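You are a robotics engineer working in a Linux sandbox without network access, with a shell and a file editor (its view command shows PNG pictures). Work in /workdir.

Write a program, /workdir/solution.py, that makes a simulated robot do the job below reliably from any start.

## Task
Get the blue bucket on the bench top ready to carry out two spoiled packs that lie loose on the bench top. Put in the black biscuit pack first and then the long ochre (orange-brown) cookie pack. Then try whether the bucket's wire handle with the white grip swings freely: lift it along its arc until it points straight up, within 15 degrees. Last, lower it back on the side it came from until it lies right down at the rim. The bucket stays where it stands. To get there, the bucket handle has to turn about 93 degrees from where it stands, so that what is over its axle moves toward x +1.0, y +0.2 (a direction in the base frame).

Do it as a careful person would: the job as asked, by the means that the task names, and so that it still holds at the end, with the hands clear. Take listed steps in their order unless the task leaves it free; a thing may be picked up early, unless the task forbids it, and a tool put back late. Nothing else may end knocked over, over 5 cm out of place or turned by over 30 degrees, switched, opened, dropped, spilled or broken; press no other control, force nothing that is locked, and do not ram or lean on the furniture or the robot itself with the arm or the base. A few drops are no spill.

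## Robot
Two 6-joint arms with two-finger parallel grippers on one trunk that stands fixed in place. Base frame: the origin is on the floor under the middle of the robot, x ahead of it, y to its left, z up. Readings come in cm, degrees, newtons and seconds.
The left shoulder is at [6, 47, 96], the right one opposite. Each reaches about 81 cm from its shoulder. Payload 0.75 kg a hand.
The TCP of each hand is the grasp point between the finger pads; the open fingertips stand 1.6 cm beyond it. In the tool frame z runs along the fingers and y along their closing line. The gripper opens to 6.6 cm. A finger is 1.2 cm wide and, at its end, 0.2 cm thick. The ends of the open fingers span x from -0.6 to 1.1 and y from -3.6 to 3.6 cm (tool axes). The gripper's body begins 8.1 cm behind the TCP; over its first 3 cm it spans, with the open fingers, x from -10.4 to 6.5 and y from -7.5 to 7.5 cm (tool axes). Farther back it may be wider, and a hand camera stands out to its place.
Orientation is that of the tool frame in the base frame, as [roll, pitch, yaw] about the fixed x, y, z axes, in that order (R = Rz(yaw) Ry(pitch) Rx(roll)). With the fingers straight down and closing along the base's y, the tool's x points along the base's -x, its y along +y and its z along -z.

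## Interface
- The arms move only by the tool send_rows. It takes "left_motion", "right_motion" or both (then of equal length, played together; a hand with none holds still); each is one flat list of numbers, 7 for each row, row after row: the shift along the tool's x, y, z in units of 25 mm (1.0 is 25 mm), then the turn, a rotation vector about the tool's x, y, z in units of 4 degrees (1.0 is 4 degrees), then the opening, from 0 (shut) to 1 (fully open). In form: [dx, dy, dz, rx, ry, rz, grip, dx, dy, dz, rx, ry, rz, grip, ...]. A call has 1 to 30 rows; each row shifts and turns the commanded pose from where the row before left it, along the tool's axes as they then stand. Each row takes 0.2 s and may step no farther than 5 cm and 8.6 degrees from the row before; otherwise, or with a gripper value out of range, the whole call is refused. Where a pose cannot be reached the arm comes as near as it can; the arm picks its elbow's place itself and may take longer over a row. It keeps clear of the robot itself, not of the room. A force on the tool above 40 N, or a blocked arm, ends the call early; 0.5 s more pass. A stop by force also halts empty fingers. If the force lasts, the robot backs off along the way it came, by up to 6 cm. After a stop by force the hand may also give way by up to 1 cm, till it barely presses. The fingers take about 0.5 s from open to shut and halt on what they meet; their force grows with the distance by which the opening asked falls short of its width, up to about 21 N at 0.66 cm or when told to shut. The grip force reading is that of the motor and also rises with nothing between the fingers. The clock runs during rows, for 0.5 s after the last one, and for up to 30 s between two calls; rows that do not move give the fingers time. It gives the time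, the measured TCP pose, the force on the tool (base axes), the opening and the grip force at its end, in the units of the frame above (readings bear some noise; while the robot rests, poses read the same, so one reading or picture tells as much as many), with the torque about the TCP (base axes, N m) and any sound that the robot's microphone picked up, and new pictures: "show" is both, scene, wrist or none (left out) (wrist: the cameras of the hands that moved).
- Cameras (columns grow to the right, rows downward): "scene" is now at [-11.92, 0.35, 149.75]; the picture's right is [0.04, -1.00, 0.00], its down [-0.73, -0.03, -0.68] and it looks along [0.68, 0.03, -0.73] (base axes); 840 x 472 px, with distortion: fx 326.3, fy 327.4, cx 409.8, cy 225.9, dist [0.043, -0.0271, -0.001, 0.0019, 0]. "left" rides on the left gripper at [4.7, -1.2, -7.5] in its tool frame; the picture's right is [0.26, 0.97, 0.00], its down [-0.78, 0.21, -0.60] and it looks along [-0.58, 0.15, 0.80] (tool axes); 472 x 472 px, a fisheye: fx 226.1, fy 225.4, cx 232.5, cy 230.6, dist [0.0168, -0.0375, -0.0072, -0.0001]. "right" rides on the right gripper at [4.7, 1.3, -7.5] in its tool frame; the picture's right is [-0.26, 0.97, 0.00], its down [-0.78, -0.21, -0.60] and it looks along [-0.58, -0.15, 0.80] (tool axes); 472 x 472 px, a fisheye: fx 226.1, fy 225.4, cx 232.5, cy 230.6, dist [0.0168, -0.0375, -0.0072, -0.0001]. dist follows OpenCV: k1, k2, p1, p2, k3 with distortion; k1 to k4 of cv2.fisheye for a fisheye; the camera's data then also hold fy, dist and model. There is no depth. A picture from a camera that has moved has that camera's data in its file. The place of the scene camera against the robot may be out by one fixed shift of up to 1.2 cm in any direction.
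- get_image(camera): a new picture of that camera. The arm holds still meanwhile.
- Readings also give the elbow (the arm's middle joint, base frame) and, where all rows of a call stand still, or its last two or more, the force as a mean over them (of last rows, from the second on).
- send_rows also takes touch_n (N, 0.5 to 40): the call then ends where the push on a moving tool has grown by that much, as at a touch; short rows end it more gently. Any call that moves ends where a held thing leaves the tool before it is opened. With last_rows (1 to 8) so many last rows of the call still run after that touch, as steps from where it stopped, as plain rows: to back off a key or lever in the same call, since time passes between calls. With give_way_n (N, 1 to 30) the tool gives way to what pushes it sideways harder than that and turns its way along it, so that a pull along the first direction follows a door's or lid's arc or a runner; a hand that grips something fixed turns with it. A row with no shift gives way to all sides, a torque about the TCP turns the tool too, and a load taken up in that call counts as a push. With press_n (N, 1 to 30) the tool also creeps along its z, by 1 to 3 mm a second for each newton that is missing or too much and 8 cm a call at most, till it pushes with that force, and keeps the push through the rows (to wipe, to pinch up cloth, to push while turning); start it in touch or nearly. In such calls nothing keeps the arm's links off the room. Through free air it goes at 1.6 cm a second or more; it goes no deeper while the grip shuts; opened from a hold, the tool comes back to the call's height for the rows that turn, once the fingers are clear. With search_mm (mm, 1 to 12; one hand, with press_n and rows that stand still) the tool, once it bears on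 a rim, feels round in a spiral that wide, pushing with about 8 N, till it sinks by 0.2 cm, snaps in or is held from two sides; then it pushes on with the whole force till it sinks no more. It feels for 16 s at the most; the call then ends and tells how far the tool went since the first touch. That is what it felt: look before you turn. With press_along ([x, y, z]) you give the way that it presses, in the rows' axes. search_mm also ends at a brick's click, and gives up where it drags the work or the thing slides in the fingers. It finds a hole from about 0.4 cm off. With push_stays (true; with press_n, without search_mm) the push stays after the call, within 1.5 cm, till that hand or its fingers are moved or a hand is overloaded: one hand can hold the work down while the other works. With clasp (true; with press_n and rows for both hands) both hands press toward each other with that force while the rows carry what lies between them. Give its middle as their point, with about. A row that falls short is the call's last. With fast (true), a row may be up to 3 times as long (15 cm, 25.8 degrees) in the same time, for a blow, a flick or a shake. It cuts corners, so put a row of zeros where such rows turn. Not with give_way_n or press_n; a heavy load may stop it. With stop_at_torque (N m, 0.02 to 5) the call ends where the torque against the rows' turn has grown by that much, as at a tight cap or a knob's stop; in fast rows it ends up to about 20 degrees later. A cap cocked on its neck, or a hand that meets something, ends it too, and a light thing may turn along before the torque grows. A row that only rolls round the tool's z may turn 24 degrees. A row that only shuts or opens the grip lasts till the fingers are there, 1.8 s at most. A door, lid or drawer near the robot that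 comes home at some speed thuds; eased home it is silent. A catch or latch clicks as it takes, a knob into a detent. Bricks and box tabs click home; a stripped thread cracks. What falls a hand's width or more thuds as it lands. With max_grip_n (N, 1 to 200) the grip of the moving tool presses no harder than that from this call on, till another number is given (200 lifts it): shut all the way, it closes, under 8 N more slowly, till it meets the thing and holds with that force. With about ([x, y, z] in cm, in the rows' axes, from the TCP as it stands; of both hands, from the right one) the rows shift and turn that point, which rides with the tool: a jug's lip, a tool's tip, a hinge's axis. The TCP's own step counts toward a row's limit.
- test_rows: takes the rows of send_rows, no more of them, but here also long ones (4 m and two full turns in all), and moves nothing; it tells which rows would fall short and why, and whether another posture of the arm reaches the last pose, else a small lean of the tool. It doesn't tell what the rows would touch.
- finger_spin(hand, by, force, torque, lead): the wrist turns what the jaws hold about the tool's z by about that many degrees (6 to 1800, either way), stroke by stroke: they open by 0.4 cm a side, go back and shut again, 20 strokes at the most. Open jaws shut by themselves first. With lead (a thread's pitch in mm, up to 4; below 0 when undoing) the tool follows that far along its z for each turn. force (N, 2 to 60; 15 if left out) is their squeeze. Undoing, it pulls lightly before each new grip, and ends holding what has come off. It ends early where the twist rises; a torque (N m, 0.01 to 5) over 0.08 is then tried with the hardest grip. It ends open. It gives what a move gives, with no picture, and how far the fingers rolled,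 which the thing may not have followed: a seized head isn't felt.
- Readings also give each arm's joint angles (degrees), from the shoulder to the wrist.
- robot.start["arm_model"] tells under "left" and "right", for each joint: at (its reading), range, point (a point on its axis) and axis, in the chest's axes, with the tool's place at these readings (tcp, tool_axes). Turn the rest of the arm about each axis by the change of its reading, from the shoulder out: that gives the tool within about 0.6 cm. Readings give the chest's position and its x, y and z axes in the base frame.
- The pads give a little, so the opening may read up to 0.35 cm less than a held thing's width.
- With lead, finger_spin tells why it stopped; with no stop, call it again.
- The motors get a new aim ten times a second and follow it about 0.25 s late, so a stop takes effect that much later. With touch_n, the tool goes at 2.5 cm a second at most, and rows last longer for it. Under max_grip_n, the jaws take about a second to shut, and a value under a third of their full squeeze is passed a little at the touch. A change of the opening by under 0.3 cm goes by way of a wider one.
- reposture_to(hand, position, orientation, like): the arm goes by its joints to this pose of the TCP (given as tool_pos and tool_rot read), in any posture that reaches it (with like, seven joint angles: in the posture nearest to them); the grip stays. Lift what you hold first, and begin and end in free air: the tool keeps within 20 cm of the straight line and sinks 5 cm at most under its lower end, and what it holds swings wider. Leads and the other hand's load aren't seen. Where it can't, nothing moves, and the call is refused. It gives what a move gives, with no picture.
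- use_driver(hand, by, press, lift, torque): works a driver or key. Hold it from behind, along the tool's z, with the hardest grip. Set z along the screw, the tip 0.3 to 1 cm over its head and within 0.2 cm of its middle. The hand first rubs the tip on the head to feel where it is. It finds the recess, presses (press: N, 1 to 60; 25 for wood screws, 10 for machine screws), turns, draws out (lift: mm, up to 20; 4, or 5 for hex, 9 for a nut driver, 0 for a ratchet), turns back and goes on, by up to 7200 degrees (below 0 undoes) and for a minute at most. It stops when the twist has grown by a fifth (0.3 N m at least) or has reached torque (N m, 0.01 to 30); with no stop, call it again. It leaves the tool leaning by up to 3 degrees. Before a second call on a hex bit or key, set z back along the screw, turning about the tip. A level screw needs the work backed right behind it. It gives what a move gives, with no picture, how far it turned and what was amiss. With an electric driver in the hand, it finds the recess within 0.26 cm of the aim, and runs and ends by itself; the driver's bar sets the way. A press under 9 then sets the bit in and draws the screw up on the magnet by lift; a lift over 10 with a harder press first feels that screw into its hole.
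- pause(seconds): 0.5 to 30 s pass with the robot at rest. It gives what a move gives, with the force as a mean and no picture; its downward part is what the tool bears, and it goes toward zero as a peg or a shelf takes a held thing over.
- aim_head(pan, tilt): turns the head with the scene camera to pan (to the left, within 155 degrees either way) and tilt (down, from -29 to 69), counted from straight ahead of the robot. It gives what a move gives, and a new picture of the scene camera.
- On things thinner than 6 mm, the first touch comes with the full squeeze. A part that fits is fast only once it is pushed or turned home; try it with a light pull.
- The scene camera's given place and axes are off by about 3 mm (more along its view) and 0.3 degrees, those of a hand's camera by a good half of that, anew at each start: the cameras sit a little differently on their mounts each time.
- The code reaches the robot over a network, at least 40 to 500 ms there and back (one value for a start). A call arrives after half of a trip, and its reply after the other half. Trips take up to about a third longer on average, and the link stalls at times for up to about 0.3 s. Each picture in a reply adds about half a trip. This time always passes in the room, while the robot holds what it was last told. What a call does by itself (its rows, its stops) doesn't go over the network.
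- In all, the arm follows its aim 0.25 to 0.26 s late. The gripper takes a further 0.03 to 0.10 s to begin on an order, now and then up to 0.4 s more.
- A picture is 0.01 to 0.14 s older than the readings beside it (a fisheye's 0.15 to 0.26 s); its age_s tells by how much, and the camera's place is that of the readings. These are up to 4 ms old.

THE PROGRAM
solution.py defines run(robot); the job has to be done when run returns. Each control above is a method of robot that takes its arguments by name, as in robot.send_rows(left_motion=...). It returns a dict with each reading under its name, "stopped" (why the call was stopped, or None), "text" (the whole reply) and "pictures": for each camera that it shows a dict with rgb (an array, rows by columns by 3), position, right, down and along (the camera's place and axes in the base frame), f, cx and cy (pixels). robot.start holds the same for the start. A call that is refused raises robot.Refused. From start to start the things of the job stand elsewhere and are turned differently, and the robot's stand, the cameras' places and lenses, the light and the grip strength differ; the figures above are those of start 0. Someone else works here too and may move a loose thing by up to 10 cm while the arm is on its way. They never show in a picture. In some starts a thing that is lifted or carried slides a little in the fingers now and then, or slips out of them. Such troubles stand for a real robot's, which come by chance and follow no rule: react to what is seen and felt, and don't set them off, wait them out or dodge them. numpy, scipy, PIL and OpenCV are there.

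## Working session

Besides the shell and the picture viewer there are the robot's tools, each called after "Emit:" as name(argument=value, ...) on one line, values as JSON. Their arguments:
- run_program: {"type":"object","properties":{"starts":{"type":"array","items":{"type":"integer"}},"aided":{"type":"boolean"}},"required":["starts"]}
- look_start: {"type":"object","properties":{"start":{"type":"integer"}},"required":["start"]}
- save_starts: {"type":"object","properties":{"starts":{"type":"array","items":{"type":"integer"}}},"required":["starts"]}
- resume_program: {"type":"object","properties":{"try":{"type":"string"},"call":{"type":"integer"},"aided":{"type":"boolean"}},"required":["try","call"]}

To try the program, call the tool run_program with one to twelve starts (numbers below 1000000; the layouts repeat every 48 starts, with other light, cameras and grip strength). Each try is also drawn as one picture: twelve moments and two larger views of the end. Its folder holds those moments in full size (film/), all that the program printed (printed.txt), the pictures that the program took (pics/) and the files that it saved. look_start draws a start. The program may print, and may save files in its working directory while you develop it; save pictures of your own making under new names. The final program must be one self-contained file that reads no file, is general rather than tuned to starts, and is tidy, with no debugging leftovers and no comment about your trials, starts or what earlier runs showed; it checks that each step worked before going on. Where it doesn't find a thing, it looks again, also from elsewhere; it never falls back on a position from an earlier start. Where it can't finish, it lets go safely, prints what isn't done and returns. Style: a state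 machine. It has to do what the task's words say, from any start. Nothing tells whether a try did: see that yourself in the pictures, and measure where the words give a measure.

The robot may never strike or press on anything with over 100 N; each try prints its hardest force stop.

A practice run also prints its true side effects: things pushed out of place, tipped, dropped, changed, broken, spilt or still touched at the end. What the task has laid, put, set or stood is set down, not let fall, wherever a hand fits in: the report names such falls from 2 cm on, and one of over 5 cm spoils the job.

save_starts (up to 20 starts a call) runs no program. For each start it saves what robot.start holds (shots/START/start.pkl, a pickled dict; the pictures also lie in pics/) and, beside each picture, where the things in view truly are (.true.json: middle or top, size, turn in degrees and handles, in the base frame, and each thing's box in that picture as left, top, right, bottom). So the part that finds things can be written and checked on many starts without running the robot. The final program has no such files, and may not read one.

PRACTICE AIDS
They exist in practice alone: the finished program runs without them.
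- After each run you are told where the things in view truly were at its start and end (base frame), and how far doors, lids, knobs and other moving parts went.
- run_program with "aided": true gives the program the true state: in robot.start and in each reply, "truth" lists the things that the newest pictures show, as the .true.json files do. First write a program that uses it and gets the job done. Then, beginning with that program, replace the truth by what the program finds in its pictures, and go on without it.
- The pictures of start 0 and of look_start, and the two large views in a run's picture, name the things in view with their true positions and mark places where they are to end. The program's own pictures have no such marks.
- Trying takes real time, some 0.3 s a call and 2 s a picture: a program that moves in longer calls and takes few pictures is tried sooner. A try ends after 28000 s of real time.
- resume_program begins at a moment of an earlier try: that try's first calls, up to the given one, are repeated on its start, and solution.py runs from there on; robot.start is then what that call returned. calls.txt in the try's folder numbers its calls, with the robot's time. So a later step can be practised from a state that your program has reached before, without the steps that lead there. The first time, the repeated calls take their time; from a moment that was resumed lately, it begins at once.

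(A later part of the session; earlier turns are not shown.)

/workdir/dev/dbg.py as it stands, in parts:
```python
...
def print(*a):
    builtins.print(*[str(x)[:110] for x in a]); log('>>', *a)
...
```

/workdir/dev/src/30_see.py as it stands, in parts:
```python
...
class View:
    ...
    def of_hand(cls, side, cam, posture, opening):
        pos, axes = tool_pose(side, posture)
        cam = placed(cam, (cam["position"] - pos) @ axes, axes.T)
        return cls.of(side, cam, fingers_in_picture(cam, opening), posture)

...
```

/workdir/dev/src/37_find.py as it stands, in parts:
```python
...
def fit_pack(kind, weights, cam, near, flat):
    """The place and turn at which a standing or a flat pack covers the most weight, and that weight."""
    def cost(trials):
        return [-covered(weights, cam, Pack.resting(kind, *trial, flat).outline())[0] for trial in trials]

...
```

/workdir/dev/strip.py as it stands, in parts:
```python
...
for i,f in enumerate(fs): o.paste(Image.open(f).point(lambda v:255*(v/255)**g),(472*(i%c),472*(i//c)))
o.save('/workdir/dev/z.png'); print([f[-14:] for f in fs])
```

```bash
cd /workdir && sed -n 1,119p dev/src/40_plan.py; sed -n 212,321p dev/src/40_plan.py; cat dev/src/45_handle.py
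```

```text
# ---------------------------------------------------------------- planning

APPROACH, LEAST_GAP, SAFE_PRICE = 9.0, 0.3, 6.5
LEANS = np.arange(-30.0, 31.0, 10.0)


def search(cost, guess, spread, rounds=20, count=96):
    """The cheapest vector that a cloud of trials finds as it drifts and shrinks, and its cost."""
    rng = np.random.default_rng(0)
    best = mean = np.asarray(guess, float)
    cov = np.diag(np.broadcast_to(spread, mean.shape) ** 2.0)
    for _ in range(rounds):
        trials = rng.multivariate_normal(mean, cov, count, method="eigh")
        trials[0] = best
        costs = np.nan_to_num(cost(trials), nan=1e6)
        elite = trials[np.argsort(costs)[:count // 6]]
        cov = 0.4 * cov + 0.6 * (elite - mean).T @ (elite - mean) / len(elite)
        best, mean = elite[0], elite.mean(0)
    return best, costs.min()


def short_of(value, wanted):
    return np.maximum(wanted - value, 0)


def tightness(gap):
    """A cost that sets in gently at a gap of 2.5 cm and steeply at 1 cm."""
    return 0.6 * short_of(gap, 2.5) + 5 * short_of(gap, 1.0)


def hand_points(side, q, opening, held=None):
    """Points on the fingers and on what they hold."""
    shape = finger_points(opening)
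    return carried(shape if held is None else np.vstack([shape, held.outline()]), *tool_pose(side, q))


def self_gap(side, q):
    """How far the palm keeps from the arm's own forearm and shoulder."""
    forearm, _, _, tool = link_poses(side, q)
    palm = carried(PALM_SHAPE, *tool)
    along_arm = (palm - forearm[0][..., None, :]) @ forearm[1]
    to_forearm = np.hypot(np.hypot(along_arm[..., 0], along_arm[..., 1]), short_of(FOREARM, along_arm[..., 2])) - 4.0
    to_shoulder = np.linalg.norm((palm - SHOULDER[side])[..., :2], axis=-1) - 12.0
    return np.minimum(to_forearm, to_shoulder).min(-1)


def free_gap(world, side, q, opening=FULL_OPENING, held=None):
    """The least gap round the arm in the open. Only the fingers and their load may come down to the bench."""
    arm, hand = arm_points(side, q), hand_points(side, q, opening, held)
    gaps = (world.clearance(np.concatenate([arm, hand], -2)).min(-1), self_gap(side, q) + 2.0,
            arm[..., 2].min(-1) - BENCH_Z, joint_slack(q) * 5 + 4.0)
    return np.min(gaps, 0)


def bucket_gap(world, side, q, held=None):
    """The least gap round the arm as it reaches into the bucket. A sloping pack yields, so it may brush the wall."""
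    arm, bucket = arm_points(side, q), world.bucket
    links, palm = arm[..., :-len(PALM_SHAPE), :], arm[..., -len(PALM_SHAPE):, :]
    fingers = hand_points(side, q, FULL_OPENING)
    over_rim = bucket.inside(links) + 3 * short_of(RIM_RADIUS + 1.5, bucket.polar(links)[0])
    gaps = [over_rim.min(-1), bucket.inside(palm).min(-1),
            bucket.inside(fingers).min(-1), fingers[..., 2].min(-1) - FLOOR_Z + 1.5,
            world.around(arm[..., ::3, :]).min(-1), self_gap(side, q) + 2.0, joint_slack(q) * 5 + 4.0]
    if held is not None:
        pos, axes = tool_pose(side, q)
        load, slope = carried(held.outline(), pos, axes), np.abs(axes @ held.axes[:, 0])[..., 2]
        allowed = np.interp(load[..., 2], (FLOOR_Z + 8, RIM_Z - 4), (1.5, -0.8))
        gaps.append((bucket.inside(load) + np.minimum(allowed, 4.5 * slope[..., None] - 0.4)).min(-1))
    return np.min(gaps, 0)


def straight(side, q, shift, count=6):
    """Postures that shift the tool along a straight line."""
    pos, axes = tool_pose(side, q)
    return joints_for(side, between(pos, pos + shift, count), axes[..., None, :, :])


def plan_transit(world, side, start, goal, opening=FULL_OPENING, held=None):
    """Postures that lead through the open from one posture to another, or None."""
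    def gaps(path):
        low = hand_points(side, path, opening, held)[..., 2].min(-1) - BENCH_Z
        return np.minimum(free_gap(world, side, path, opening, held), low)

    def through(via, count):
        first, second = between(start + 0 * via, via, count), between(via, goal + 0 * via, count)
        return np.concatenate([first, second[..., 1:, :]], -2)

    def cost(via):
        length = np.linalg.norm(via - start, axis=-1) + np.linalg.norm(via - goal, axis=-1)
        path = through(via, 9)
        lack = short_of(gaps(path), 4.0)
        return 3 * lack.max(-1) + lack.mean(-1) + overstrain(side, path) + 0.01 * length

    needed = min(gaps(np.array([start, goal])).min() - 0.4, 3.0)
    direct = between(start, goal, 40)
    if gaps(direct).min() >= needed and overstrain(side, direct) == 0:
        return np.array([start, goal])
    middle = (start + goal) / 2
    best = None
    for shoulder, elbow in (middle[1:3], (0.0, min(start[2], goal[2])), (-25.0, 75.0)):
        guess = np.concatenate([middle[:1], [shoulder, elbow], middle[3:]])
        via, _ = search(cost, guess, (15, 15, 15, 25, 20, 25), rounds=7, count=42)
        path = through(via, 30)
        merit = min(gaps(path).min(), needed) - 0.2 * overstrain(side, path)
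        if best is None or merit > best[0]:
            best = merit, path
        if merit >= needed - 0.1:
            break
    return best[1][::29] if gaps(best[1]).min() >= min(needed, 1.5) else None


@dataclass(frozen=True)
class Hold:
    """A way to take a standing pack across its thickness: how far from its middle, and how steeply the hand comes."""
    offset: float
    slope: float
    camera_down: bool = True
@dataclass(frozen=True, eq=False)
class Move:
    """An arm, its hold on a pack, and the posture in which it lets go: in the bucket, or else on the bench."""
    side: str
    hold: Hold
    goal: np.ndarray
    price: float
    into_bucket: bool = True


def ways_into_bucket(world, kind, under):
    """The best move into the bucket for each arm and each hold, the cheapest first."""
    found = [(side, hold, *deepest_posture(world, side, hold.held(kind), under)) for side in SHOULDER for hold in HOLDS]
    moves = [Move(side, hold, q, price + 0.12 * hold.offset) for side, hold, q, price in found]
    return sorted(moves, key=lambda move: move.price)


def grasps(world, side, hold, kind, places, leans=LEANS, flat=False):
    """For a pack at each place, the approach with the best sideways lean, the lift, and their cost."""
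    places = np.repeat(np.asarray(places, float)[:, None], len(leans), 1)
    approach, lift, gap = grasp_paths(world, side, *hold.tool_pose(kind, places, leans, flat))
    twisted = 0.001 * np.abs(np.nan_to_num(approach[..., -1, 3:])).sum(-1)
    strain = 0.3 * np.maximum(overstrain(side, approach), overstrain(side, lift))
    askew = (leans / 24) ** 2 * (1 + hold.offset / 2)
    price = np.where(gap > LEAST_GAP, 1.5 * tightness(gap) + askew + twisted + strain, np.inf)
    best = np.arange(len(places)), price.argmin(1)
    return approach[best], lift[best], price[best]


def best_grasp(world, side, hold, pack):
    """The approach to the handier end or side of a pack, the lift, and their cost."""
    both_ends = [(*pack.centre[:2], pack.yaw + end) for end in (0, 180)]
    found = grasps(world, side, hold, pack.kind, both_ends, flat=pack.flat)
    return tuple(part[found[2].argmin()] for part in found)


def free_places(world, kind):
    """Places round the bucket where a pack can stand clear of everything."""
    x, y, _ = world.bucket.foot
    low, high = (world.carton[0] + BENCH_FRONT, y - 40, 0), (x + 5, y + 40, 360)
    places = np.random.default_rng(0).uniform(low, high, (6000, 3))
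    points = carried(Pack.resting(kind, 0, 0, 0).outline(), places * [1, 1, 0], turn(2, places[:, 2]))
    return places[(world.on_bench(points).min(-1) > 1.5) & (world.clearance(points).min(-1) > 2)][:900]


def plan_staging(world, pack, takers):
    """A move that stands the pack on a free part of the bench, from where one of these moves can take it; or None."""
    kind, places, moves = pack.kind, free_places(world, pack.kind), []
    onward = np.min([move.price + grasps(world, move.side, move.hold, kind, places, LEANS[1::2])[2]
                     for move in takers], 0) + 0.3 * short_of(world.on_bench(places), 8)
    for side, shoulder in SHOULDER.items():
        best = np.argsort(onward + 10 * (np.linalg.norm((places - shoulder)[:, :2], axis=1) > 75))[:80]
        both_ends = np.vstack([places[best], places[best] + [0, 0, 180]])
        firsts = [(best_grasp(world, side, hold, pack)[2] + 0.01 * abs(hold.slope - 90) + 0.1 * hold.offset, hold)
                  for hold in (SCOOPS if pack.flat else HOLDS + SPARE_HOLDS)]
        for first, hold in sorted(firsts, key=lambda f: f[0])[:12]:
            if first < np.inf:
                approach, _, price = grasps(world, side, hold, kind, both_ends, np.zeros(1))
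                price += np.tile(onward[best], 2) + first
                moves.append(Move(side, hold, approach[price.argmin(), -1], price.min(), into_bucket=False))
    return min((move for move in moves if move.price < np.inf), key=lambda move: move.price, default=None)


def choose_move(world, pack, ways, may_stage):
    """Straight into the bucket if the pack can be set down low enough that way, else to a better place; or None."""
    safe = max(SAFE_PRICE, ways[0].price + 0.6)
    good = [move for move in ways if move.price <= safe]
    if pack.flat:
        from_above = [replace(ways[0], side=side, hold=HOLDS[0]) for side in SHOULDER]
        return plan_staging(world, pack, good[:5]) or plan_staging(world, pack, from_above)
    priced = [(best_grasp(world, move.side, move.hold, pack)[2], move) for move in ways]
    options = [(awkward + move.price, move) for awkward, move in priced if move in good and awkward < 1.5]
    if not options:
        options = [(awkward + move.price + 3 * short_of(safe, move.price), move) for awkward, move in priced]
        staging = plan_staging(world, pack, good[:5]) if may_stage else None
        if staging is not None:
            options.append((staging.price + 1.5, staging))
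    price, move = min(options, key=lambda option: option[0])
    return move if price < np.inf else None


def overlook(world, side, target, height, guesses):
    """A posture, like one of the guesses, in which the hand's camera looks down on a place from about this height."""
    def cost(q, guess):
        pos, axes = tool_pose(side, q)
        eye = pos + apply(axes, (4.7, 0, -7.5))
        sight = apply(inverse(axes), unit(target - eye))
        aside = np.abs(np.degrees(np.arctan2(-sight[..., 0], sight[..., 2])) - 32)
        return (0.3 * np.abs(eye[..., 2] - target[2] - height) + 0.4 * np.linalg.norm((eye - target)[..., :2], axis=-1)
                + 0.3 * short_of(16, aside) + 30 * sight[..., 1] ** 2 + 0.01 * np.linalg.norm(q - guess, axis=-1)
                + 2 * tightness(free_gap(world, side, q) - 1.5))

    found = [search(lambda q: cost(q, guess), guess, (5, 12, 15, 15, 20, 30), rounds=14, count=60) for guess in guesses]
    return min(found, key=lambda f: f[1])[0]


def lookouts(world, side, target, count):
    """Postures, each far from the others, in which the hand points at a place from well clear of everything."""
    q = np.random.default_rng(0).uniform([-85, -30, 30, -120, 20, -130], [85, 45, 130, 120, 112, 130], (60000, 6))
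    pos, axes = tool_pose(side, q)
    reach = np.linalg.norm(target - pos, axis=1)
    aimed = ((target - pos) * axes[..., 2]).sum(1) > 0.97 * reach
    q = q[aimed & (reach > 25) & (reach < 40) & (pos[:, 2] > BENCH_Z + 15)]
    points = np.concatenate([arm_points(side, q), hand_points(side, q, FULL_OPENING)], -2)
    q = q[(world.clearance(points).min(-1) > 6) & (free_gap(world, side, q) > 3.5)]
    chosen = [HOME]
    while len(chosen) <= min(count, len(q)):
        apart = np.linalg.norm((q[:, None] - np.array(chosen)) * (3, 2, 2, 1, 1.5, 0.7), axis=-1).min(1)
        chosen.append(q[apart.argmax()])
    return sorted(chosen[1:], key=lambda p: p[5])


# ---------------------------------------------------------------- planning the handle's swing

TOP_LIFT, WIRE_OPENING, CAGE_OPENING = 85.0, 1.7, 1.0
# How far the fingertips reach past the wire's middle as they pinch it at the rim, and how much farther above it.
BITE, BITE_STEP, CAGE_DEPTH = 0.36, 0.15, 0.6
# Heights of the wire over the rim at which the hand stops and corrects itself while it passes there.
RIM_STEPS = np.array([-1.6, -0.8, 0.0, 0.8, 1.8])
OVER_RIM = len(RIM_STEPS)


@dataclass(frozen=True, eq=False)
class Swing:
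    """A way to pinch the wire with the very fingertips, which have to pass the rim, and to turn with it.

    Its shape: the place along the wire, the hand's slant to the wire, and its tilt at the rim and at the top.
    """
    side: str
    flip: int
    shape: np.ndarray

    @property
    def loose(self):
        """Whether the fingers ease off above the rim. Near the axle they would lever the bucket about if they did."""
        return abs(self.shape[0]) < 55

    def lifts(self):
        """The handle's angles at rest, at the steps past the rim and along its arc."""
        lever = WIRE_RADIUS * np.cos(np.radians(self.shape[..., :1]))
        low = np.degrees(np.arcsin(np.clip((RIM_Z + RIM_STEPS - AXLE_Z) / lever, -0.9, 0.9)))
        arc = between(low[..., -1:], np.full_like(lever, TOP_LIFT), 8)[..., 1:, 0]
        return np.concatenate([np.full_like(lever, REST_LIFT), low, arc], -1)

    def poses(self, bucket, bite=BITE):
        """The tool's poses at these lifts, with a corner of the fingertips this far past the wire's middle."""
        along, slant, first, last = np.moveaxis(self.shape[..., None, :], -1, 0)
        lift = self.lifts()
        tilt = first + (last - first) * (lift - REST_LIFT) / (TOP_LIFT - REST_LIFT)
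        pads = bucket.handle_axes(lift) @ turn(2, along) @ turn(1, tilt)
        axes = pads @ turn(2, slant) @ np.array([[0, 0, -1], [-self.flip, 0, 0], [0, self.flip, 0]])
        depth = bite - 0.5 * np.abs(np.sin(np.radians(slant)))
        tip = bucket.wire(along + 0 * lift, lift) - depth[..., None] * pads[..., 0]
        return tip - apply(axes, [0.4, 0, 1.6]), axes

    def outward(self, bucket, stage):
        """The direction in the handle's plane in which the wire lies from the middle of the axle."""
        return unit(bucket.wire(self.shape[0], self.lifts()[stage]) - bucket.axle)

    def postures(self, bucket, bite=BITE):
        """Those that come in round the resting wire, and those that hold it at each of its lifts."""
        pos, axes = self.poses(bucket, bite)
        out = heading(bucket.yaw + self.shape[..., 0])
        closing, fingers = axes[..., 0, :, 1], axes[..., 0, :, 2]
        away = unit(out - closing * (out * closing).sum(-1, keepdims=True) - fingers)
        approach = between(pos[..., 0, :] + 5 * away, pos[..., 0, :], 4)
        return joints_for(self.side, approach, axes[..., :1, :, :]), joints_for(self.side, pos, axes)

    def room(self, bucket):
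        """How near to the bucket's axis the fingertips pass the rim."""
        pos, axes = self.poses(bucket)
        tips = finger_points(0.4)
        r, z = bucket.polar(carried(tips[tips[:, 2] > -1], pos[..., :6, :], axes[..., :6, :, :]))
        return (r + short_of(RIM_Z, z) + short_of(z, RIM_Z - 1.5)).min((-1, -2))

    def gap(self, world, path):
        """The least gap round the arm in these postures, but for that between the fingertips and the bucket."""
        points, fingers = arm_points(self.side, path), hand_points(self.side, path, WIRE_OPENING)
        roots = fingers[..., finger_points(0)[:, 2] < -1, :]
        gaps = (world.clearance(points).min(-1), world.around(fingers[..., ::2, :]).min(-1),
                world.bucket.outside(roots).min(-1) + 1.5,
                self_gap(self.side, path) + 2.0, points[..., 2].min(-1) - BENCH_Z, joint_slack(path) * 0.5 + 1.5)
        return np.min(gaps, 0).min(-1)


def plan_swings(world):
    """Ways to swing the handle, the best first."""
    def cost(swing):
        approach, lifting = swing.postures(world.bucket)
        path = np.concatenate([approach[:, :1], lifting], -2)
        steps = np.nan_to_num(np.abs(np.diff(path, axis=-2)), nan=0).max((-1, -2))
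        unreached, (along, slant, first, last) = np.isnan(path).any(-1).mean(-1), swing.shape.T
        awkward = (slant / 45) ** 4 + (first / 25) ** 4 + (last / 45) ** 4 + ((last - first) / 25) ** 2
        place = short_of(abs(along), 27) + short_of(30, abs(along)) ** 2 / 300 + short_of(76, abs(along))
        gap, reached = np.full(len(path), -3.0), unreached == 0
        if reached.any():
            gap[reached] = np.maximum(swing.gap(world, path[reached][:, [0, 1, 3, 5, 6, 9, 11, 13]]), -3)
        strain = 0.05 * short_of(25, steps) + overstrain(swing.side, lifting) + short_of(joint_slack(path).min(-1), 1)
        return (awkward + place + strain + 30 * unreached + 15 * short_of(swing.room(world.bucket), 14.14)
                + 2 * tightness(gap - 0.5) + 30 * short_of(gap, 0.7))

    def refined(swing, spread, rounds):
        shape, price = search(lambda shapes: cost(replace(swing, shape=shapes)), swing.shape, spread, rounds, 48)
        return price, replace(swing, shape=shape)

    spread = np.array([10, 25, 15, 20])
    rough = [refined(Swing(side, flip, np.array([along, 0.6 * along, 0, 0])), spread, 7)
             for side in SHOULDER for along in (35, -35, 70, -70) for flip in (1, -1)]
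    fine = [refined(swing, spread / 3, 10) for _, swing in sorted(rough, key=lambda f: f[0])[:4]]
    paths = [(swing, np.vstack(swing.postures(world.bucket))) for _, swing in sorted(fine, key=lambda f: f[0])]
    return [swing for swing, path in paths if followable(path) and swing.gap(world, path) > 0.5]
```

```bash
cd /workdir && sed -i 's/a cloud of trials finds/a cloud of samples finds/; s/\btrials\b/cloud/g' dev/src/40_plan.py && sed -i 's/def cost(trials):/def cost(places):/; s/\*trial, flat).outline())\[0\] for trial in trials/*place, flat).outline())[0] for place in places/' dev/src/37_find.py && dev/build.sh && grep -n -E "trial|cloud" solution.py; grep -n -A8 "^def fit_pack" solution.py; awk 'length>120' solution.py | wc -l; diff <(cat dev/src/*.py) <(head -n 1899 dev/solution_054.py) | head -40; cp solution.py dev/solution_final1.py
```

```text
1899 solution.py
852:    """The cheapest vector that a cloud of samples finds as it drifts and shrinks, and its cost."""
857:        cloud = rng.multivariate_normal(mean, cov, count, method="eigh")
858:        cloud[0] = best
859:        costs = np.nan_to_num(cost(cloud), nan=1e6)
860:        elite = cloud[np.argsort(costs)[:count // 6]]
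760:def fit_pack(kind, weights, cam, near, flat):
761-    """The place and turn at which a standing or a flat pack covers the most weight, and that weight."""
762-    def cost(places):
763-        return [-covered(weights, cam, Pack.resting(kind, *place, flat).outline())[0] for place in places]
764-
765-    starts = [(*near[:2], yaw) for yaw in range(0, 180, 15)]
766-    found, price = search(cost, starts[np.argmin(cost(starts))], (1.2, 1.2, 10), rounds=12, count=48)
767-    return Pack.resting(kind, *found, flat), -price
768-
0
762,763c762,763
<     def cost(places):
<         return [-covered(weights, cam, Pack.resting(kind, *place, flat).outline())[0] for place in places]
---
>     def cost(trials):
>         return [-covered(weights, cam, Pack.resting(kind, *trial, flat).outline())[0] for trial in trials]
852c852
<     """The cheapest vector that a cloud of samples finds as it drifts and shrinks, and its cost."""
---
>     """The cheapest vector that a cloud of trials finds as it drifts and shrinks, and its cost."""
857,860c857,860
<         cloud = rng.multivariate_normal(mean, cov, count, method="eigh")
<         cloud[0] = best
<         costs = np.nan_to_num(cost(cloud), nan=1e6)
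<         elite = cloud[np.argsort(costs)[:count // 6]]
---
>         trials = rng.multivariate_normal(mean, cov, count, method="eigh")
>         trials[0] = best
>         costs = np.nan_to_num(cost(trials), nan=1e6)
>         elite = trials[np.argsort(costs)[:count // 6]]
```

Emit:
run_program(starts=[36,37,38,39,40,41])

```text
start 36: the program ran to its end; ended at 447 s after 190 calls; force stops 0; side effects: none; picture: runs/055_start36/film.png
truly, at the start (base frame, cm): chocolate biscuit pack middle [49.3, -30.2, 88.7], turned 151.0 degrees; bucket middle [41.0, -0.7, 98.2], turned -85.0 degrees; cookie pack middle [48.2, 29.4, 88.3], turned 74.0 degrees; bucket handle middle [27.8, -1.8, 108.8], turned to 93.0 degrees (shut 93.0, open -93.0); stock carton left flap middle [58.8, -47.0, 108.6], turned to 52.3 degrees (shut -90.0, open 60.0); print key middle [69.0, 44.5, 93.3], slid to -0.0 (shut 0.0, open 0.3)
truly, at the end (base frame, cm): bucket middle [41.0, -0.7, 98.2], turned -87.0 degrees; cookie pack middle [41.0, 1.3, 92.0]; bucket handle middle [27.7, -1.5, 108.8], turned to 93.0 degrees (shut 93.0, open -93.0); stock carton left flap middle [58.8, -47.0, 108.6], turned to 52.3 degrees (shut -90.0, open 60.0); print key middle [69.0, 44.5, 93.3], slid to -0.0 (shut 0.0, open 0.3); clear key middle [69.0, 39.5, 93.3], slid to -0.0 (shut 0.0, open 0.3)
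truly, parts that move: bucket handle turns from 93 (shut) to -93 (open) degrees: 93 at the start, 4 to 93 on the way, 93 at the end; stock carton left flap turns from -90 (shut) to 60 (open) degrees: 52.3 at the start, 52.3 to 52.3 on the way, 52.3 at the end; print key slides from 0 (shut) to 3 (open) mm: -0 at the start, -0 to -0 on the way, -0 at the end; clear key slides from 0 (shut) to 3 (open) mm: -0 at the start, -0 to -0 on the way, -0 at the end; station power switch turns from -12 (shut) to 12 (open) degrees: 12 at the start, 12 to 12 on the way, 12 at the end; stock carton back flap turns from -90 (shut) to 60 (open) degrees: 38.2 at the start, 38.2 to 38.2 on the way, 38.2 at the end; label roll lid turns from 0 (shut) to 93 (open) degrees: -0 at the start, -0 to -0 on the way, -0 at the end; spray bottle trigger turns from 0 (shut) to 20 (open) degrees: -0 at the start, -0 to -0 on the way, -0 at the end
The black biscuit pack is in the bucket.
Trouble in grasp: the ochre cookie pack is not between the fingers
The ochre cookie pack is in the bucket.
The handle swings up freely.
The handle lies at the rim again. All is done.

start 37: the program ran to its end; ended at 482 s after 190 calls; force stops 0; side effects: none; picture: runs/055_start37/film.png
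truly, at the start (base frame, cm): chocolate biscuit pack middle [41.3, -37.0, 88.7], turned -155.0 degrees; bucket middle [53.8, -4.8, 98.2], turned -101.0 degrees; cookie pack middle [37.1, 22.7, 88.3], turned 170.0 degrees; bucket handle middle [40.8, -2.2, 108.8], turned to 93.0 degrees (shut 93.0, open -93.0); stock carton left flap middle [58.8, -42.0, 108.6], turned to 52.3 degrees (shut -90.0, open 60.0)
truly, at the end (base frame, cm): bucket middle [53.8, -4.3, 98.2], turned -101.0 degrees; cookie pack middle [58.7, -2.6, 91.9]; bucket handle middle [40.7, -1.9, 108.8], turned to 93.0 degrees (shut 93.0, open -93.0); stock carton left flap middle [58.8, -42.0, 108.6], turned to 52.3 degrees (shut -90.0, open 60.0); print key middle [69.0, 49.5, 93.3], slid to -0.0 (shut 0.0, open 0.3); clear key middle [69.0, 44.5, 93.3], slid to -0.0 (shut 0.0, open 0.3)
truly, parts that move: bucket handle turns from 93 (shut) to -93 (open) degrees: 93 at the start, 3.5 to 93 on the way, 93 at the end; stock carton left flap turns from -90 (shut) to 60 (open) degrees: 52.3 at the start, 52.3 to 52.3 on the way, 52.3 at the end; clear key slides from 0 (shut) to 3 (open) mm: -0 at the start, -0 to -0 on the way, -0 at the end; print key slides from 0 (shut) to 3 (open) mm: -0 at the start, -0 to -0 on the way, -0 at the end; stock carton back flap turns from -90 (shut) to 60 (open) degrees: 38.2 at the start, 38.2 to 38.2 on the way, 38.2 at the end
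The black biscuit pack is in the bucket.
The ochre cookie pack is in the bucket.
The handle swings up freely.
The handle lies at the rim again. All is done.

start 38: the program ran to its end; ended at 471 s after 185 calls; force stops 0; side effects: none; picture: runs/055_start38/film.png
truly, at the start (base frame, cm): chocolate biscuit pack middle [38.2, -28.4, 88.7], turned -110.0 degrees; bucket middle [47.7, 1.8, 98.2], turned -97.0 degrees; cookie pack middle [43.8, 31.2, 88.3], turned 176.0 degrees; bucket handle middle [34.5, 3.3, 108.8], turned to 93.0 degrees (shut 93.0, open -93.0); stock carton left flap middle [63.8, -37.0, 108.6], turned to 52.3 degrees (shut -90.0, open 60.0)
truly, at the end (base frame, cm): bucket middle [47.9, 1.9, 98.2], turned -96.0 degrees; cookie pack middle [45.2, 3.4, 93.5]; bucket handle middle [34.7, 3.3, 108.8], turned to 93.0 degrees (shut 93.0, open -93.0); stock carton left flap middle [63.8, -37.0, 108.6], turned to 52.3 degrees (shut -90.0, open 60.0)
truly, parts that move: bucket handle turns from 93 (shut) to -93 (open) degrees: 93 at the start, 2.8 to 93 on the way, 93 at the end; stock carton left flap turns from -90 (shut) to 60 (open) degrees: 52.3 at the start, 52.3 to 52.3 on the way, 52.3 at the end; stock carton back flap turns from -90 (shut) to 60 (open) degrees: 38.2 at the start, 38.2 to 38.2 on the way, 38.2 at the end; clear key slides from 0 (shut) to 3 (open) mm: -0 at the start, -0 to -0 on the way, -0 at the end; print key slides from 0 (shut) to 3 (open) mm: -0 at the start, -0 to -0 on the way, -0 at the end; station power switch turns from -12 (shut) to 12 (open) degrees: 12 at the start, 12 to 12 on the way, 12 at the end
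The black biscuit pack is in the bucket.
The ochre cookie pack is in the bucket.
The handle swings up freely.
The handle lies at the rim again. All is done.

start 39: the program ran to its end; ended at 423 s after 181 calls; force stops 0; side effects: none; picture: runs/055_start39/film.png
truly, at the start (base frame, cm): chocolate biscuit pack middle [43.2, -26.9, 88.7], turned 178.0 degrees; bucket middle [44.4, -0.9, 98.2], turned 85.0 degrees; cookie pack middle [44.0, 25.7, 88.3], turned -154.0 degrees; stock carton left flap middle [63.8, -42.0, 108.6], turned to 52.3 degrees (shut -90.0, open 60.0)
truly, at the end (base frame, cm): bucket middle [44.3, -0.6, 98.2], turned 83.0 degrees; cookie pack middle [45.0, -2.8, 95.7]; bucket handle middle [57.5, -2.1, 108.8], turned to 93.0 degrees (shut 93.0, open -93.0); stock carton left flap middle [63.8, -42.0, 108.6], turned to 52.3 degrees (shut -90.0, open 60.0)
truly, parts that move: stock carton left flap turns from -90 (shut) to 60 (open) degrees: 52.3 at the start, 52.3 to 52.3 on the way, 52.3 at the end; bucket handle turns from 93 (shut) to -93 (open) degrees: 93 at the start, 3.1 to 93 on the way, 93 at the end; stock carton back flap turns from -90 (shut) to 60 (open) degrees: 38.2 at the start, 38.2 to 38.2 on the way, 38.2 at the end; clear key slides from 0 (shut) to 3 (open) mm: -0 at the start, -0 to -0 on the way, -0 at the end; print key slides from 0 (shut) to 3 (open) mm: -0 at the start, -0 to -0 on the way, -0 at the end; station power switch turns from -12 (shut) to 12 (open) degrees: 12 at the start, 12 to 12 on the way, 12 at the end; spray bottle trigger turns from 0 (shut) to 20 (open) degrees: -0 at the start, -0 to -0 on the way, -0 at the end
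The black biscuit pack is in the bucket.
The ochre cookie pack is in the bucket.
The handle swings up freely.
The handle lies at the rim again. All is done.

start 40: the program ran to its end; ended at 447 s after 189 calls; force stops 0; side effects: none; picture: runs/055_start40/film.png
truly, at the start (base frame, cm): chocolate biscuit pack middle [44.2, -30.0, 88.7], turned 45.0 degrees; bucket middle [43.7, -6.0, 98.2], turned 178.0 degrees; cookie pack middle [37.8, 30.3, 88.3], turned 93.0 degrees; bucket handle middle [44.0, 7.3, 108.8], turned to 93.0 degrees (shut 93.0, open -93.0); stock carton left flap middle [53.8, -42.0, 108.6], turned to 52.3 degrees (shut -90.0, open 60.0); print key middle [64.0, 49.5, 93.3], slid to -0.0 (shut 0.0, open 0.3); clear key middle [64.0, 44.5, 93.3], slid to -0.0 (shut 0.0, open 0.3)
truly, at the end (base frame, cm): bucket middle [43.4, -6.5, 98.2], turned 179.0 degrees; cookie pack middle [45.4, -7.9, 95.5]; bucket handle middle [43.7, 6.8, 108.8], turned to 93.0 degrees (shut 93.0, open -93.0); stock carton left flap middle [53.8, -42.0, 108.6], turned to 52.3 degrees (shut -90.0, open 60.0); clear key middle [64.0, 44.5, 93.3], slid to -0.0 (shut 0.0, open 0.3); print key middle [64.0, 49.5, 93.3], slid to -0.0 (shut 0.0, open 0.3)
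truly, parts that move: bucket handle turns from 93 (shut) to -93 (open) degrees: 93 at the start, 5 to 93 on the way, 93 at the end; stock carton left flap turns from -90 (shut) to 60 (open) degrees: 52.3 at the start, 52.3 to 52.3 on the way, 52.3 at the end; print key slides from 0 (shut) to 3 (open) mm: -0 at the start, -0 to -0 on the way, -0 at the end; clear key slides from 0 (shut) to 3 (open) mm: -0 at the start, -0 to -0 on the way, -0 at the end; spray bottle trigger turns from 0 (shut) to 20 (open) degrees: -0 at the start, -0 to -0 on the way, -0 at the end; station power switch turns from -12 (shut) to 12 (open) degrees: 12 at the start, 12 to 12 on the way, 12 at the end; stock carton back flap turns from -90 (shut) to 60 (open) degrees: 38.2 at the start, 38.2 to 38.2 on the way, 38.2 at the end; label roll lid turns from 0 (shut) to 93 (open) degrees: -0 at the start, -0 to -0 on the way, -0 at the end
Trouble in grasp: the black biscuit pack is not between the fingers
The black biscuit pack is in the bucket.
The ochre cookie pack is in the bucket.
The handle swings up freely.
The handle lies at the rim again. All is done.

start 41: the program ran to its end; ended at 612 s after 238 calls; force stops 0; side effects: none; picture: runs/055_start41/film.png
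truly, at the start (base frame, cm): chocolate biscuit pack middle [42.7, -23.1, 88.7], turned -143.0 degrees; bucket middle [49.9, 2.9, 98.2], turned -7.0 degrees; cookie pack middle [32.8, 43.4, 88.3], turned -82.0 degrees; bucket handle middle [48.3, -10.3, 108.8], turned to 93.0 degrees (shut 93.0, open -93.0); stock carton left flap middle [53.8, -32.0, 108.6], turned to 52.3 degrees (shut -90.0, open 60.0); clear key middle [64.0, 54.5, 93.3], slid to -0.0 (shut 0.0, open 0.3); checked cloth middle [58.5, 34.4, 86.9], its own corners [[55.6, 33.6, 85.1], [61.9, 27.8, 85.3], [52.6, 32.1, 85.2], [56.0, 47.9, 85.5]], 17% lying open; print key middle [64.0, 59.5, 93.3], slid to -0.0 (shut 0.0, open 0.3); cookie pack middle [63.9, -73.3, 109.2], turned -93.0 degrees
truly, at the end (base frame, cm): chocolate biscuit pack middle [49.5, 3.0, 89.1]; bucket middle [49.9, 3.0, 98.2], turned -6.0 degrees; cookie pack middle [52.0, 1.5, 95.9]; bucket handle middle [48.4, -10.2, 108.8], turned to 93.0 degrees (shut 93.0, open -93.0); stock carton left flap middle [53.8, -32.0, 108.6], turned to 52.3 degrees (shut -90.0, open 60.0); clear key middle [64.0, 54.5, 93.3], slid to -0.0 (shut 0.0, open 0.3); print key middle [64.0, 59.5, 93.3], slid to -0.0 (shut 0.0, open 0.3); checked cloth middle [58.5, 34.4, 86.9], its own corners [[55.6, 33.6, 85.1], [61.9, 27.8, 85.3], [52.6, 32.1, 85.2], [56.0, 47.9, 85.5]], 17% lying open; cookie pack middle [63.9, -73.3, 109.2], turned -93.0 degrees
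truly, parts that move: bucket handle turns from 93 (shut) to -93 (open) degrees: 93 at the start, 5.6 to 93 on the way, 93 at the end; stock carton left flap turns from -90 (shut) to 60 (open) degrees: 52.3 at the start, 52.3 to 52.3 on the way, 52.3 at the end; clear key slides from 0 (shut) to 3 (open) mm: -0 at the start, -0 to -0 on the way, -0 at the end; print key slides from 0 (shut) to 3 (open) mm: -0 at the start, -0 to -0 on the way, -0 at the end; stock carton back flap turns from -90 (shut) to 60 (open) degrees: 38.2 at the start, 38.2 to 38.2 on the way, 38.2 at the end; stock carton front flap turns from -90 (shut) to 60 (open) degrees: 55.4 at the start, 55.4 to 55.4 on the way, 55.4 at the end; station power switch turns from -12 (shut) to 12 (open) degrees: 12 at the start, 12 to 12 on the way, 12 at the end
Trouble in grasp: the black biscuit pack is not between the fingers
The black biscuit pack is in the bucket.
Trouble in grasp: the ochre cookie pack is not between the fingers
The ochre cookie pack is in the bucket.
The handle swings up freely.
The handle lies at the rim again. All is done.
```

```bash
cd /workdir && cat > dev/peers.py <<'EOF'
# peers.py run : the hand's pictures into the bucket, and the last scene, for each start
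import sys,glob,json,os,re,numpy as np,cv2
rows=[]
for d in sorted(glob.glob(f'/workdir/runs/{sys.argv[1]}_start*')):
    P=[]
    for j in sorted(glob.glob(d+'/pics/*_left.json')+glob.glob(d+'/pics/*_right.json')):
        im=cv2.imread(j[:-4]+'png'); c=im[150:330,146:326].astype(float)
        m=json.load(open(j)); m=m.get('camera',m); z=[v for k,v in m.items() if k in('position','pos')][0][2]
        blue=((c[...,0]>1.4*c[...,2])).mean()
        if blue>0.3 and 118<z<130 and m['along'][2]<-0.85: P.append((os.path.basename(j),im))
    print(d,[p[0] for p in P])
    col=[cv2.resize(np.uint8(255*(p[1][90:390,86:386]/255.)**0.6),(210,210)) for p in (P[0],P[-1])]
    cv2.putText(col[0],d[-2:],(4,20),0,.7,(0,255,255),2); rows.append(np.vstack(col))
cv2.imwrite('/workdir/dev/z.png',np.hstack(rows))
EOF
python3 dev/peers.py 055
```

```text
/workdir/runs/055_start36 ['078_right.json', '131_left.json']
/workdir/runs/055_start37 ['080_right.json', '152_right.json']
/workdir/runs/055_start38 ['081_right.json', '121_left.json']
/workdir/runs/055_start39 ['079_right.json', '120_left.json']
/workdir/runs/055_start40 ['106_right.json', '146_left.json']
/workdir/runs/055_start41 ['028_right.json', '139_left.json', '201_left.json']
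```

View /workdir/dev/z.png

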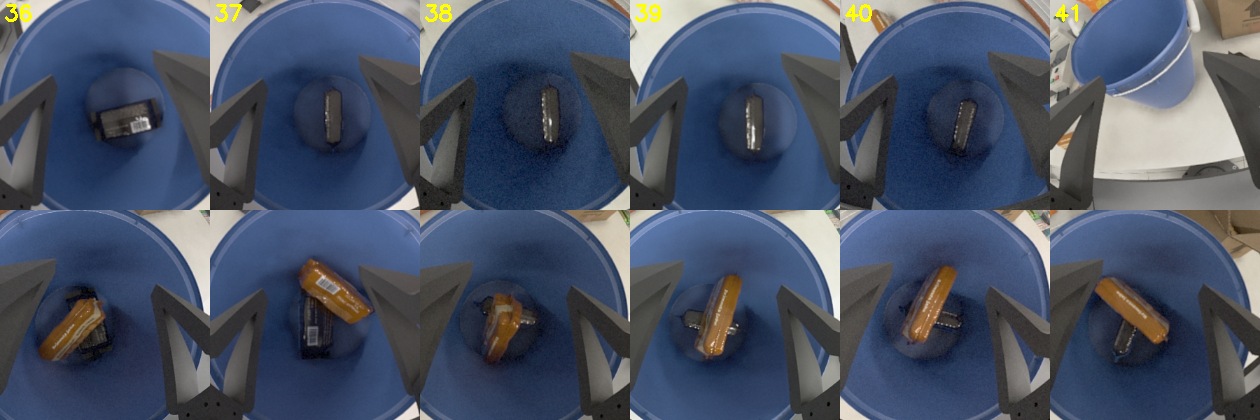

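```bash
cd /workdir && for s in 36 40 41; do echo $s $(ls runs/055_start$s/pics/*.png | xargs -n1 basename | sed 's/.png//; s/_scene/S/; s/_left/l/; s/_right/r/' | awk '$0+0>38 && $0+0<205' | tr '\n' ' '); done; cat dev/mont.py
```

```text
36 044r 049r 053r 058r 066S 078r 081S 086l 090l 095S 099l 104l 108l 112l 120S 131l 134S 138S 139S 141l 142S 150S 152S 154S 156S 158S 188S 190S
40 040r 043S 049r 054r 058r 063r 069S 074r 080r 084r 089r 095S 106r 108S 113l 119l 123l 127l 135S 146l 150S 153S 154S 156l 157S 165S 167S 169S 171S 173S
41 039S 045r 050r 055r 059r 065S 070r 076r 080r 085r 104l 113l 118l 122l 128S 139l 142S 147l 151l 156l 160l 165S 169l 173l 178l 182l 189S 201l 204S
import cv2,numpy as np,sys,glob
# mont.py rundir cols scale name...
d=sys.argv[1]; cols=int(sys.argv[2]); sc=float(sys.argv[3]); o=[]
for n in sys.argv[4:]:
    im=cv2.imread(f'{d}/pics/{n}.png') if not n.endswith('.png') else cv2.imread(f'{d}/{n}')
    if im.shape[1]>700: im=im[:,184:656]
    im=(255*(im/255.)**0.75).astype(np.uint8)
    im=cv2.resize(im,None,fx=sc,fy=sc,interpolation=cv2.INTER_AREA if sc<1 else cv2.INTER_CUBIC); cv2.putText(im,n,(3,14),0,.5,(0,255,255),1); o.append(im)
while len(o)%cols: o.append(o[0]*0)
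cv2.imwrite('dev/z.png',np.vstack([np.hstack(o[i:i+cols]) for i in range(0,len(o),cols)]))
```

```bash
cd /workdir && python3 - <<'EOF'
import cv2,numpy as np
R={36:['081_scene','086_left','090_left',None,None,'095_scene'],40:['043_scene','049_right','054_right','058_right','063_right','069_scene'],41:['039_scene','045_right','050_right','055_right','059_right','065_scene'],141:['142_scene','147_left','151_left','156_left','160_left','165_scene']}
rows=[]
for s,N in R.items():
    o=[]
    for n in N:
        if n is None: o.append(np.zeros((236,236,3),np.uint8)); continue
        im=cv2.imread(f'runs/055_start{s%100}/pics/{n}.png')
        if im.shape[1]>700: im=im[70:400,(380 if s in(40,41) else 150):][:,:330]
        im=cv2.resize((255*(im/255.)**0.75).astype(np.uint8),(236,236),interpolation=cv2.INTER_AREA); cv2.putText(im,f'{s%100} {n}',(3,14),0,.45,(0,255,255),1); o.append(im)
    rows.append(np.hstack(o))
cv2.imwrite('dev/z.png',np.vstack(rows))
EOF
```

```text
(no output)
```

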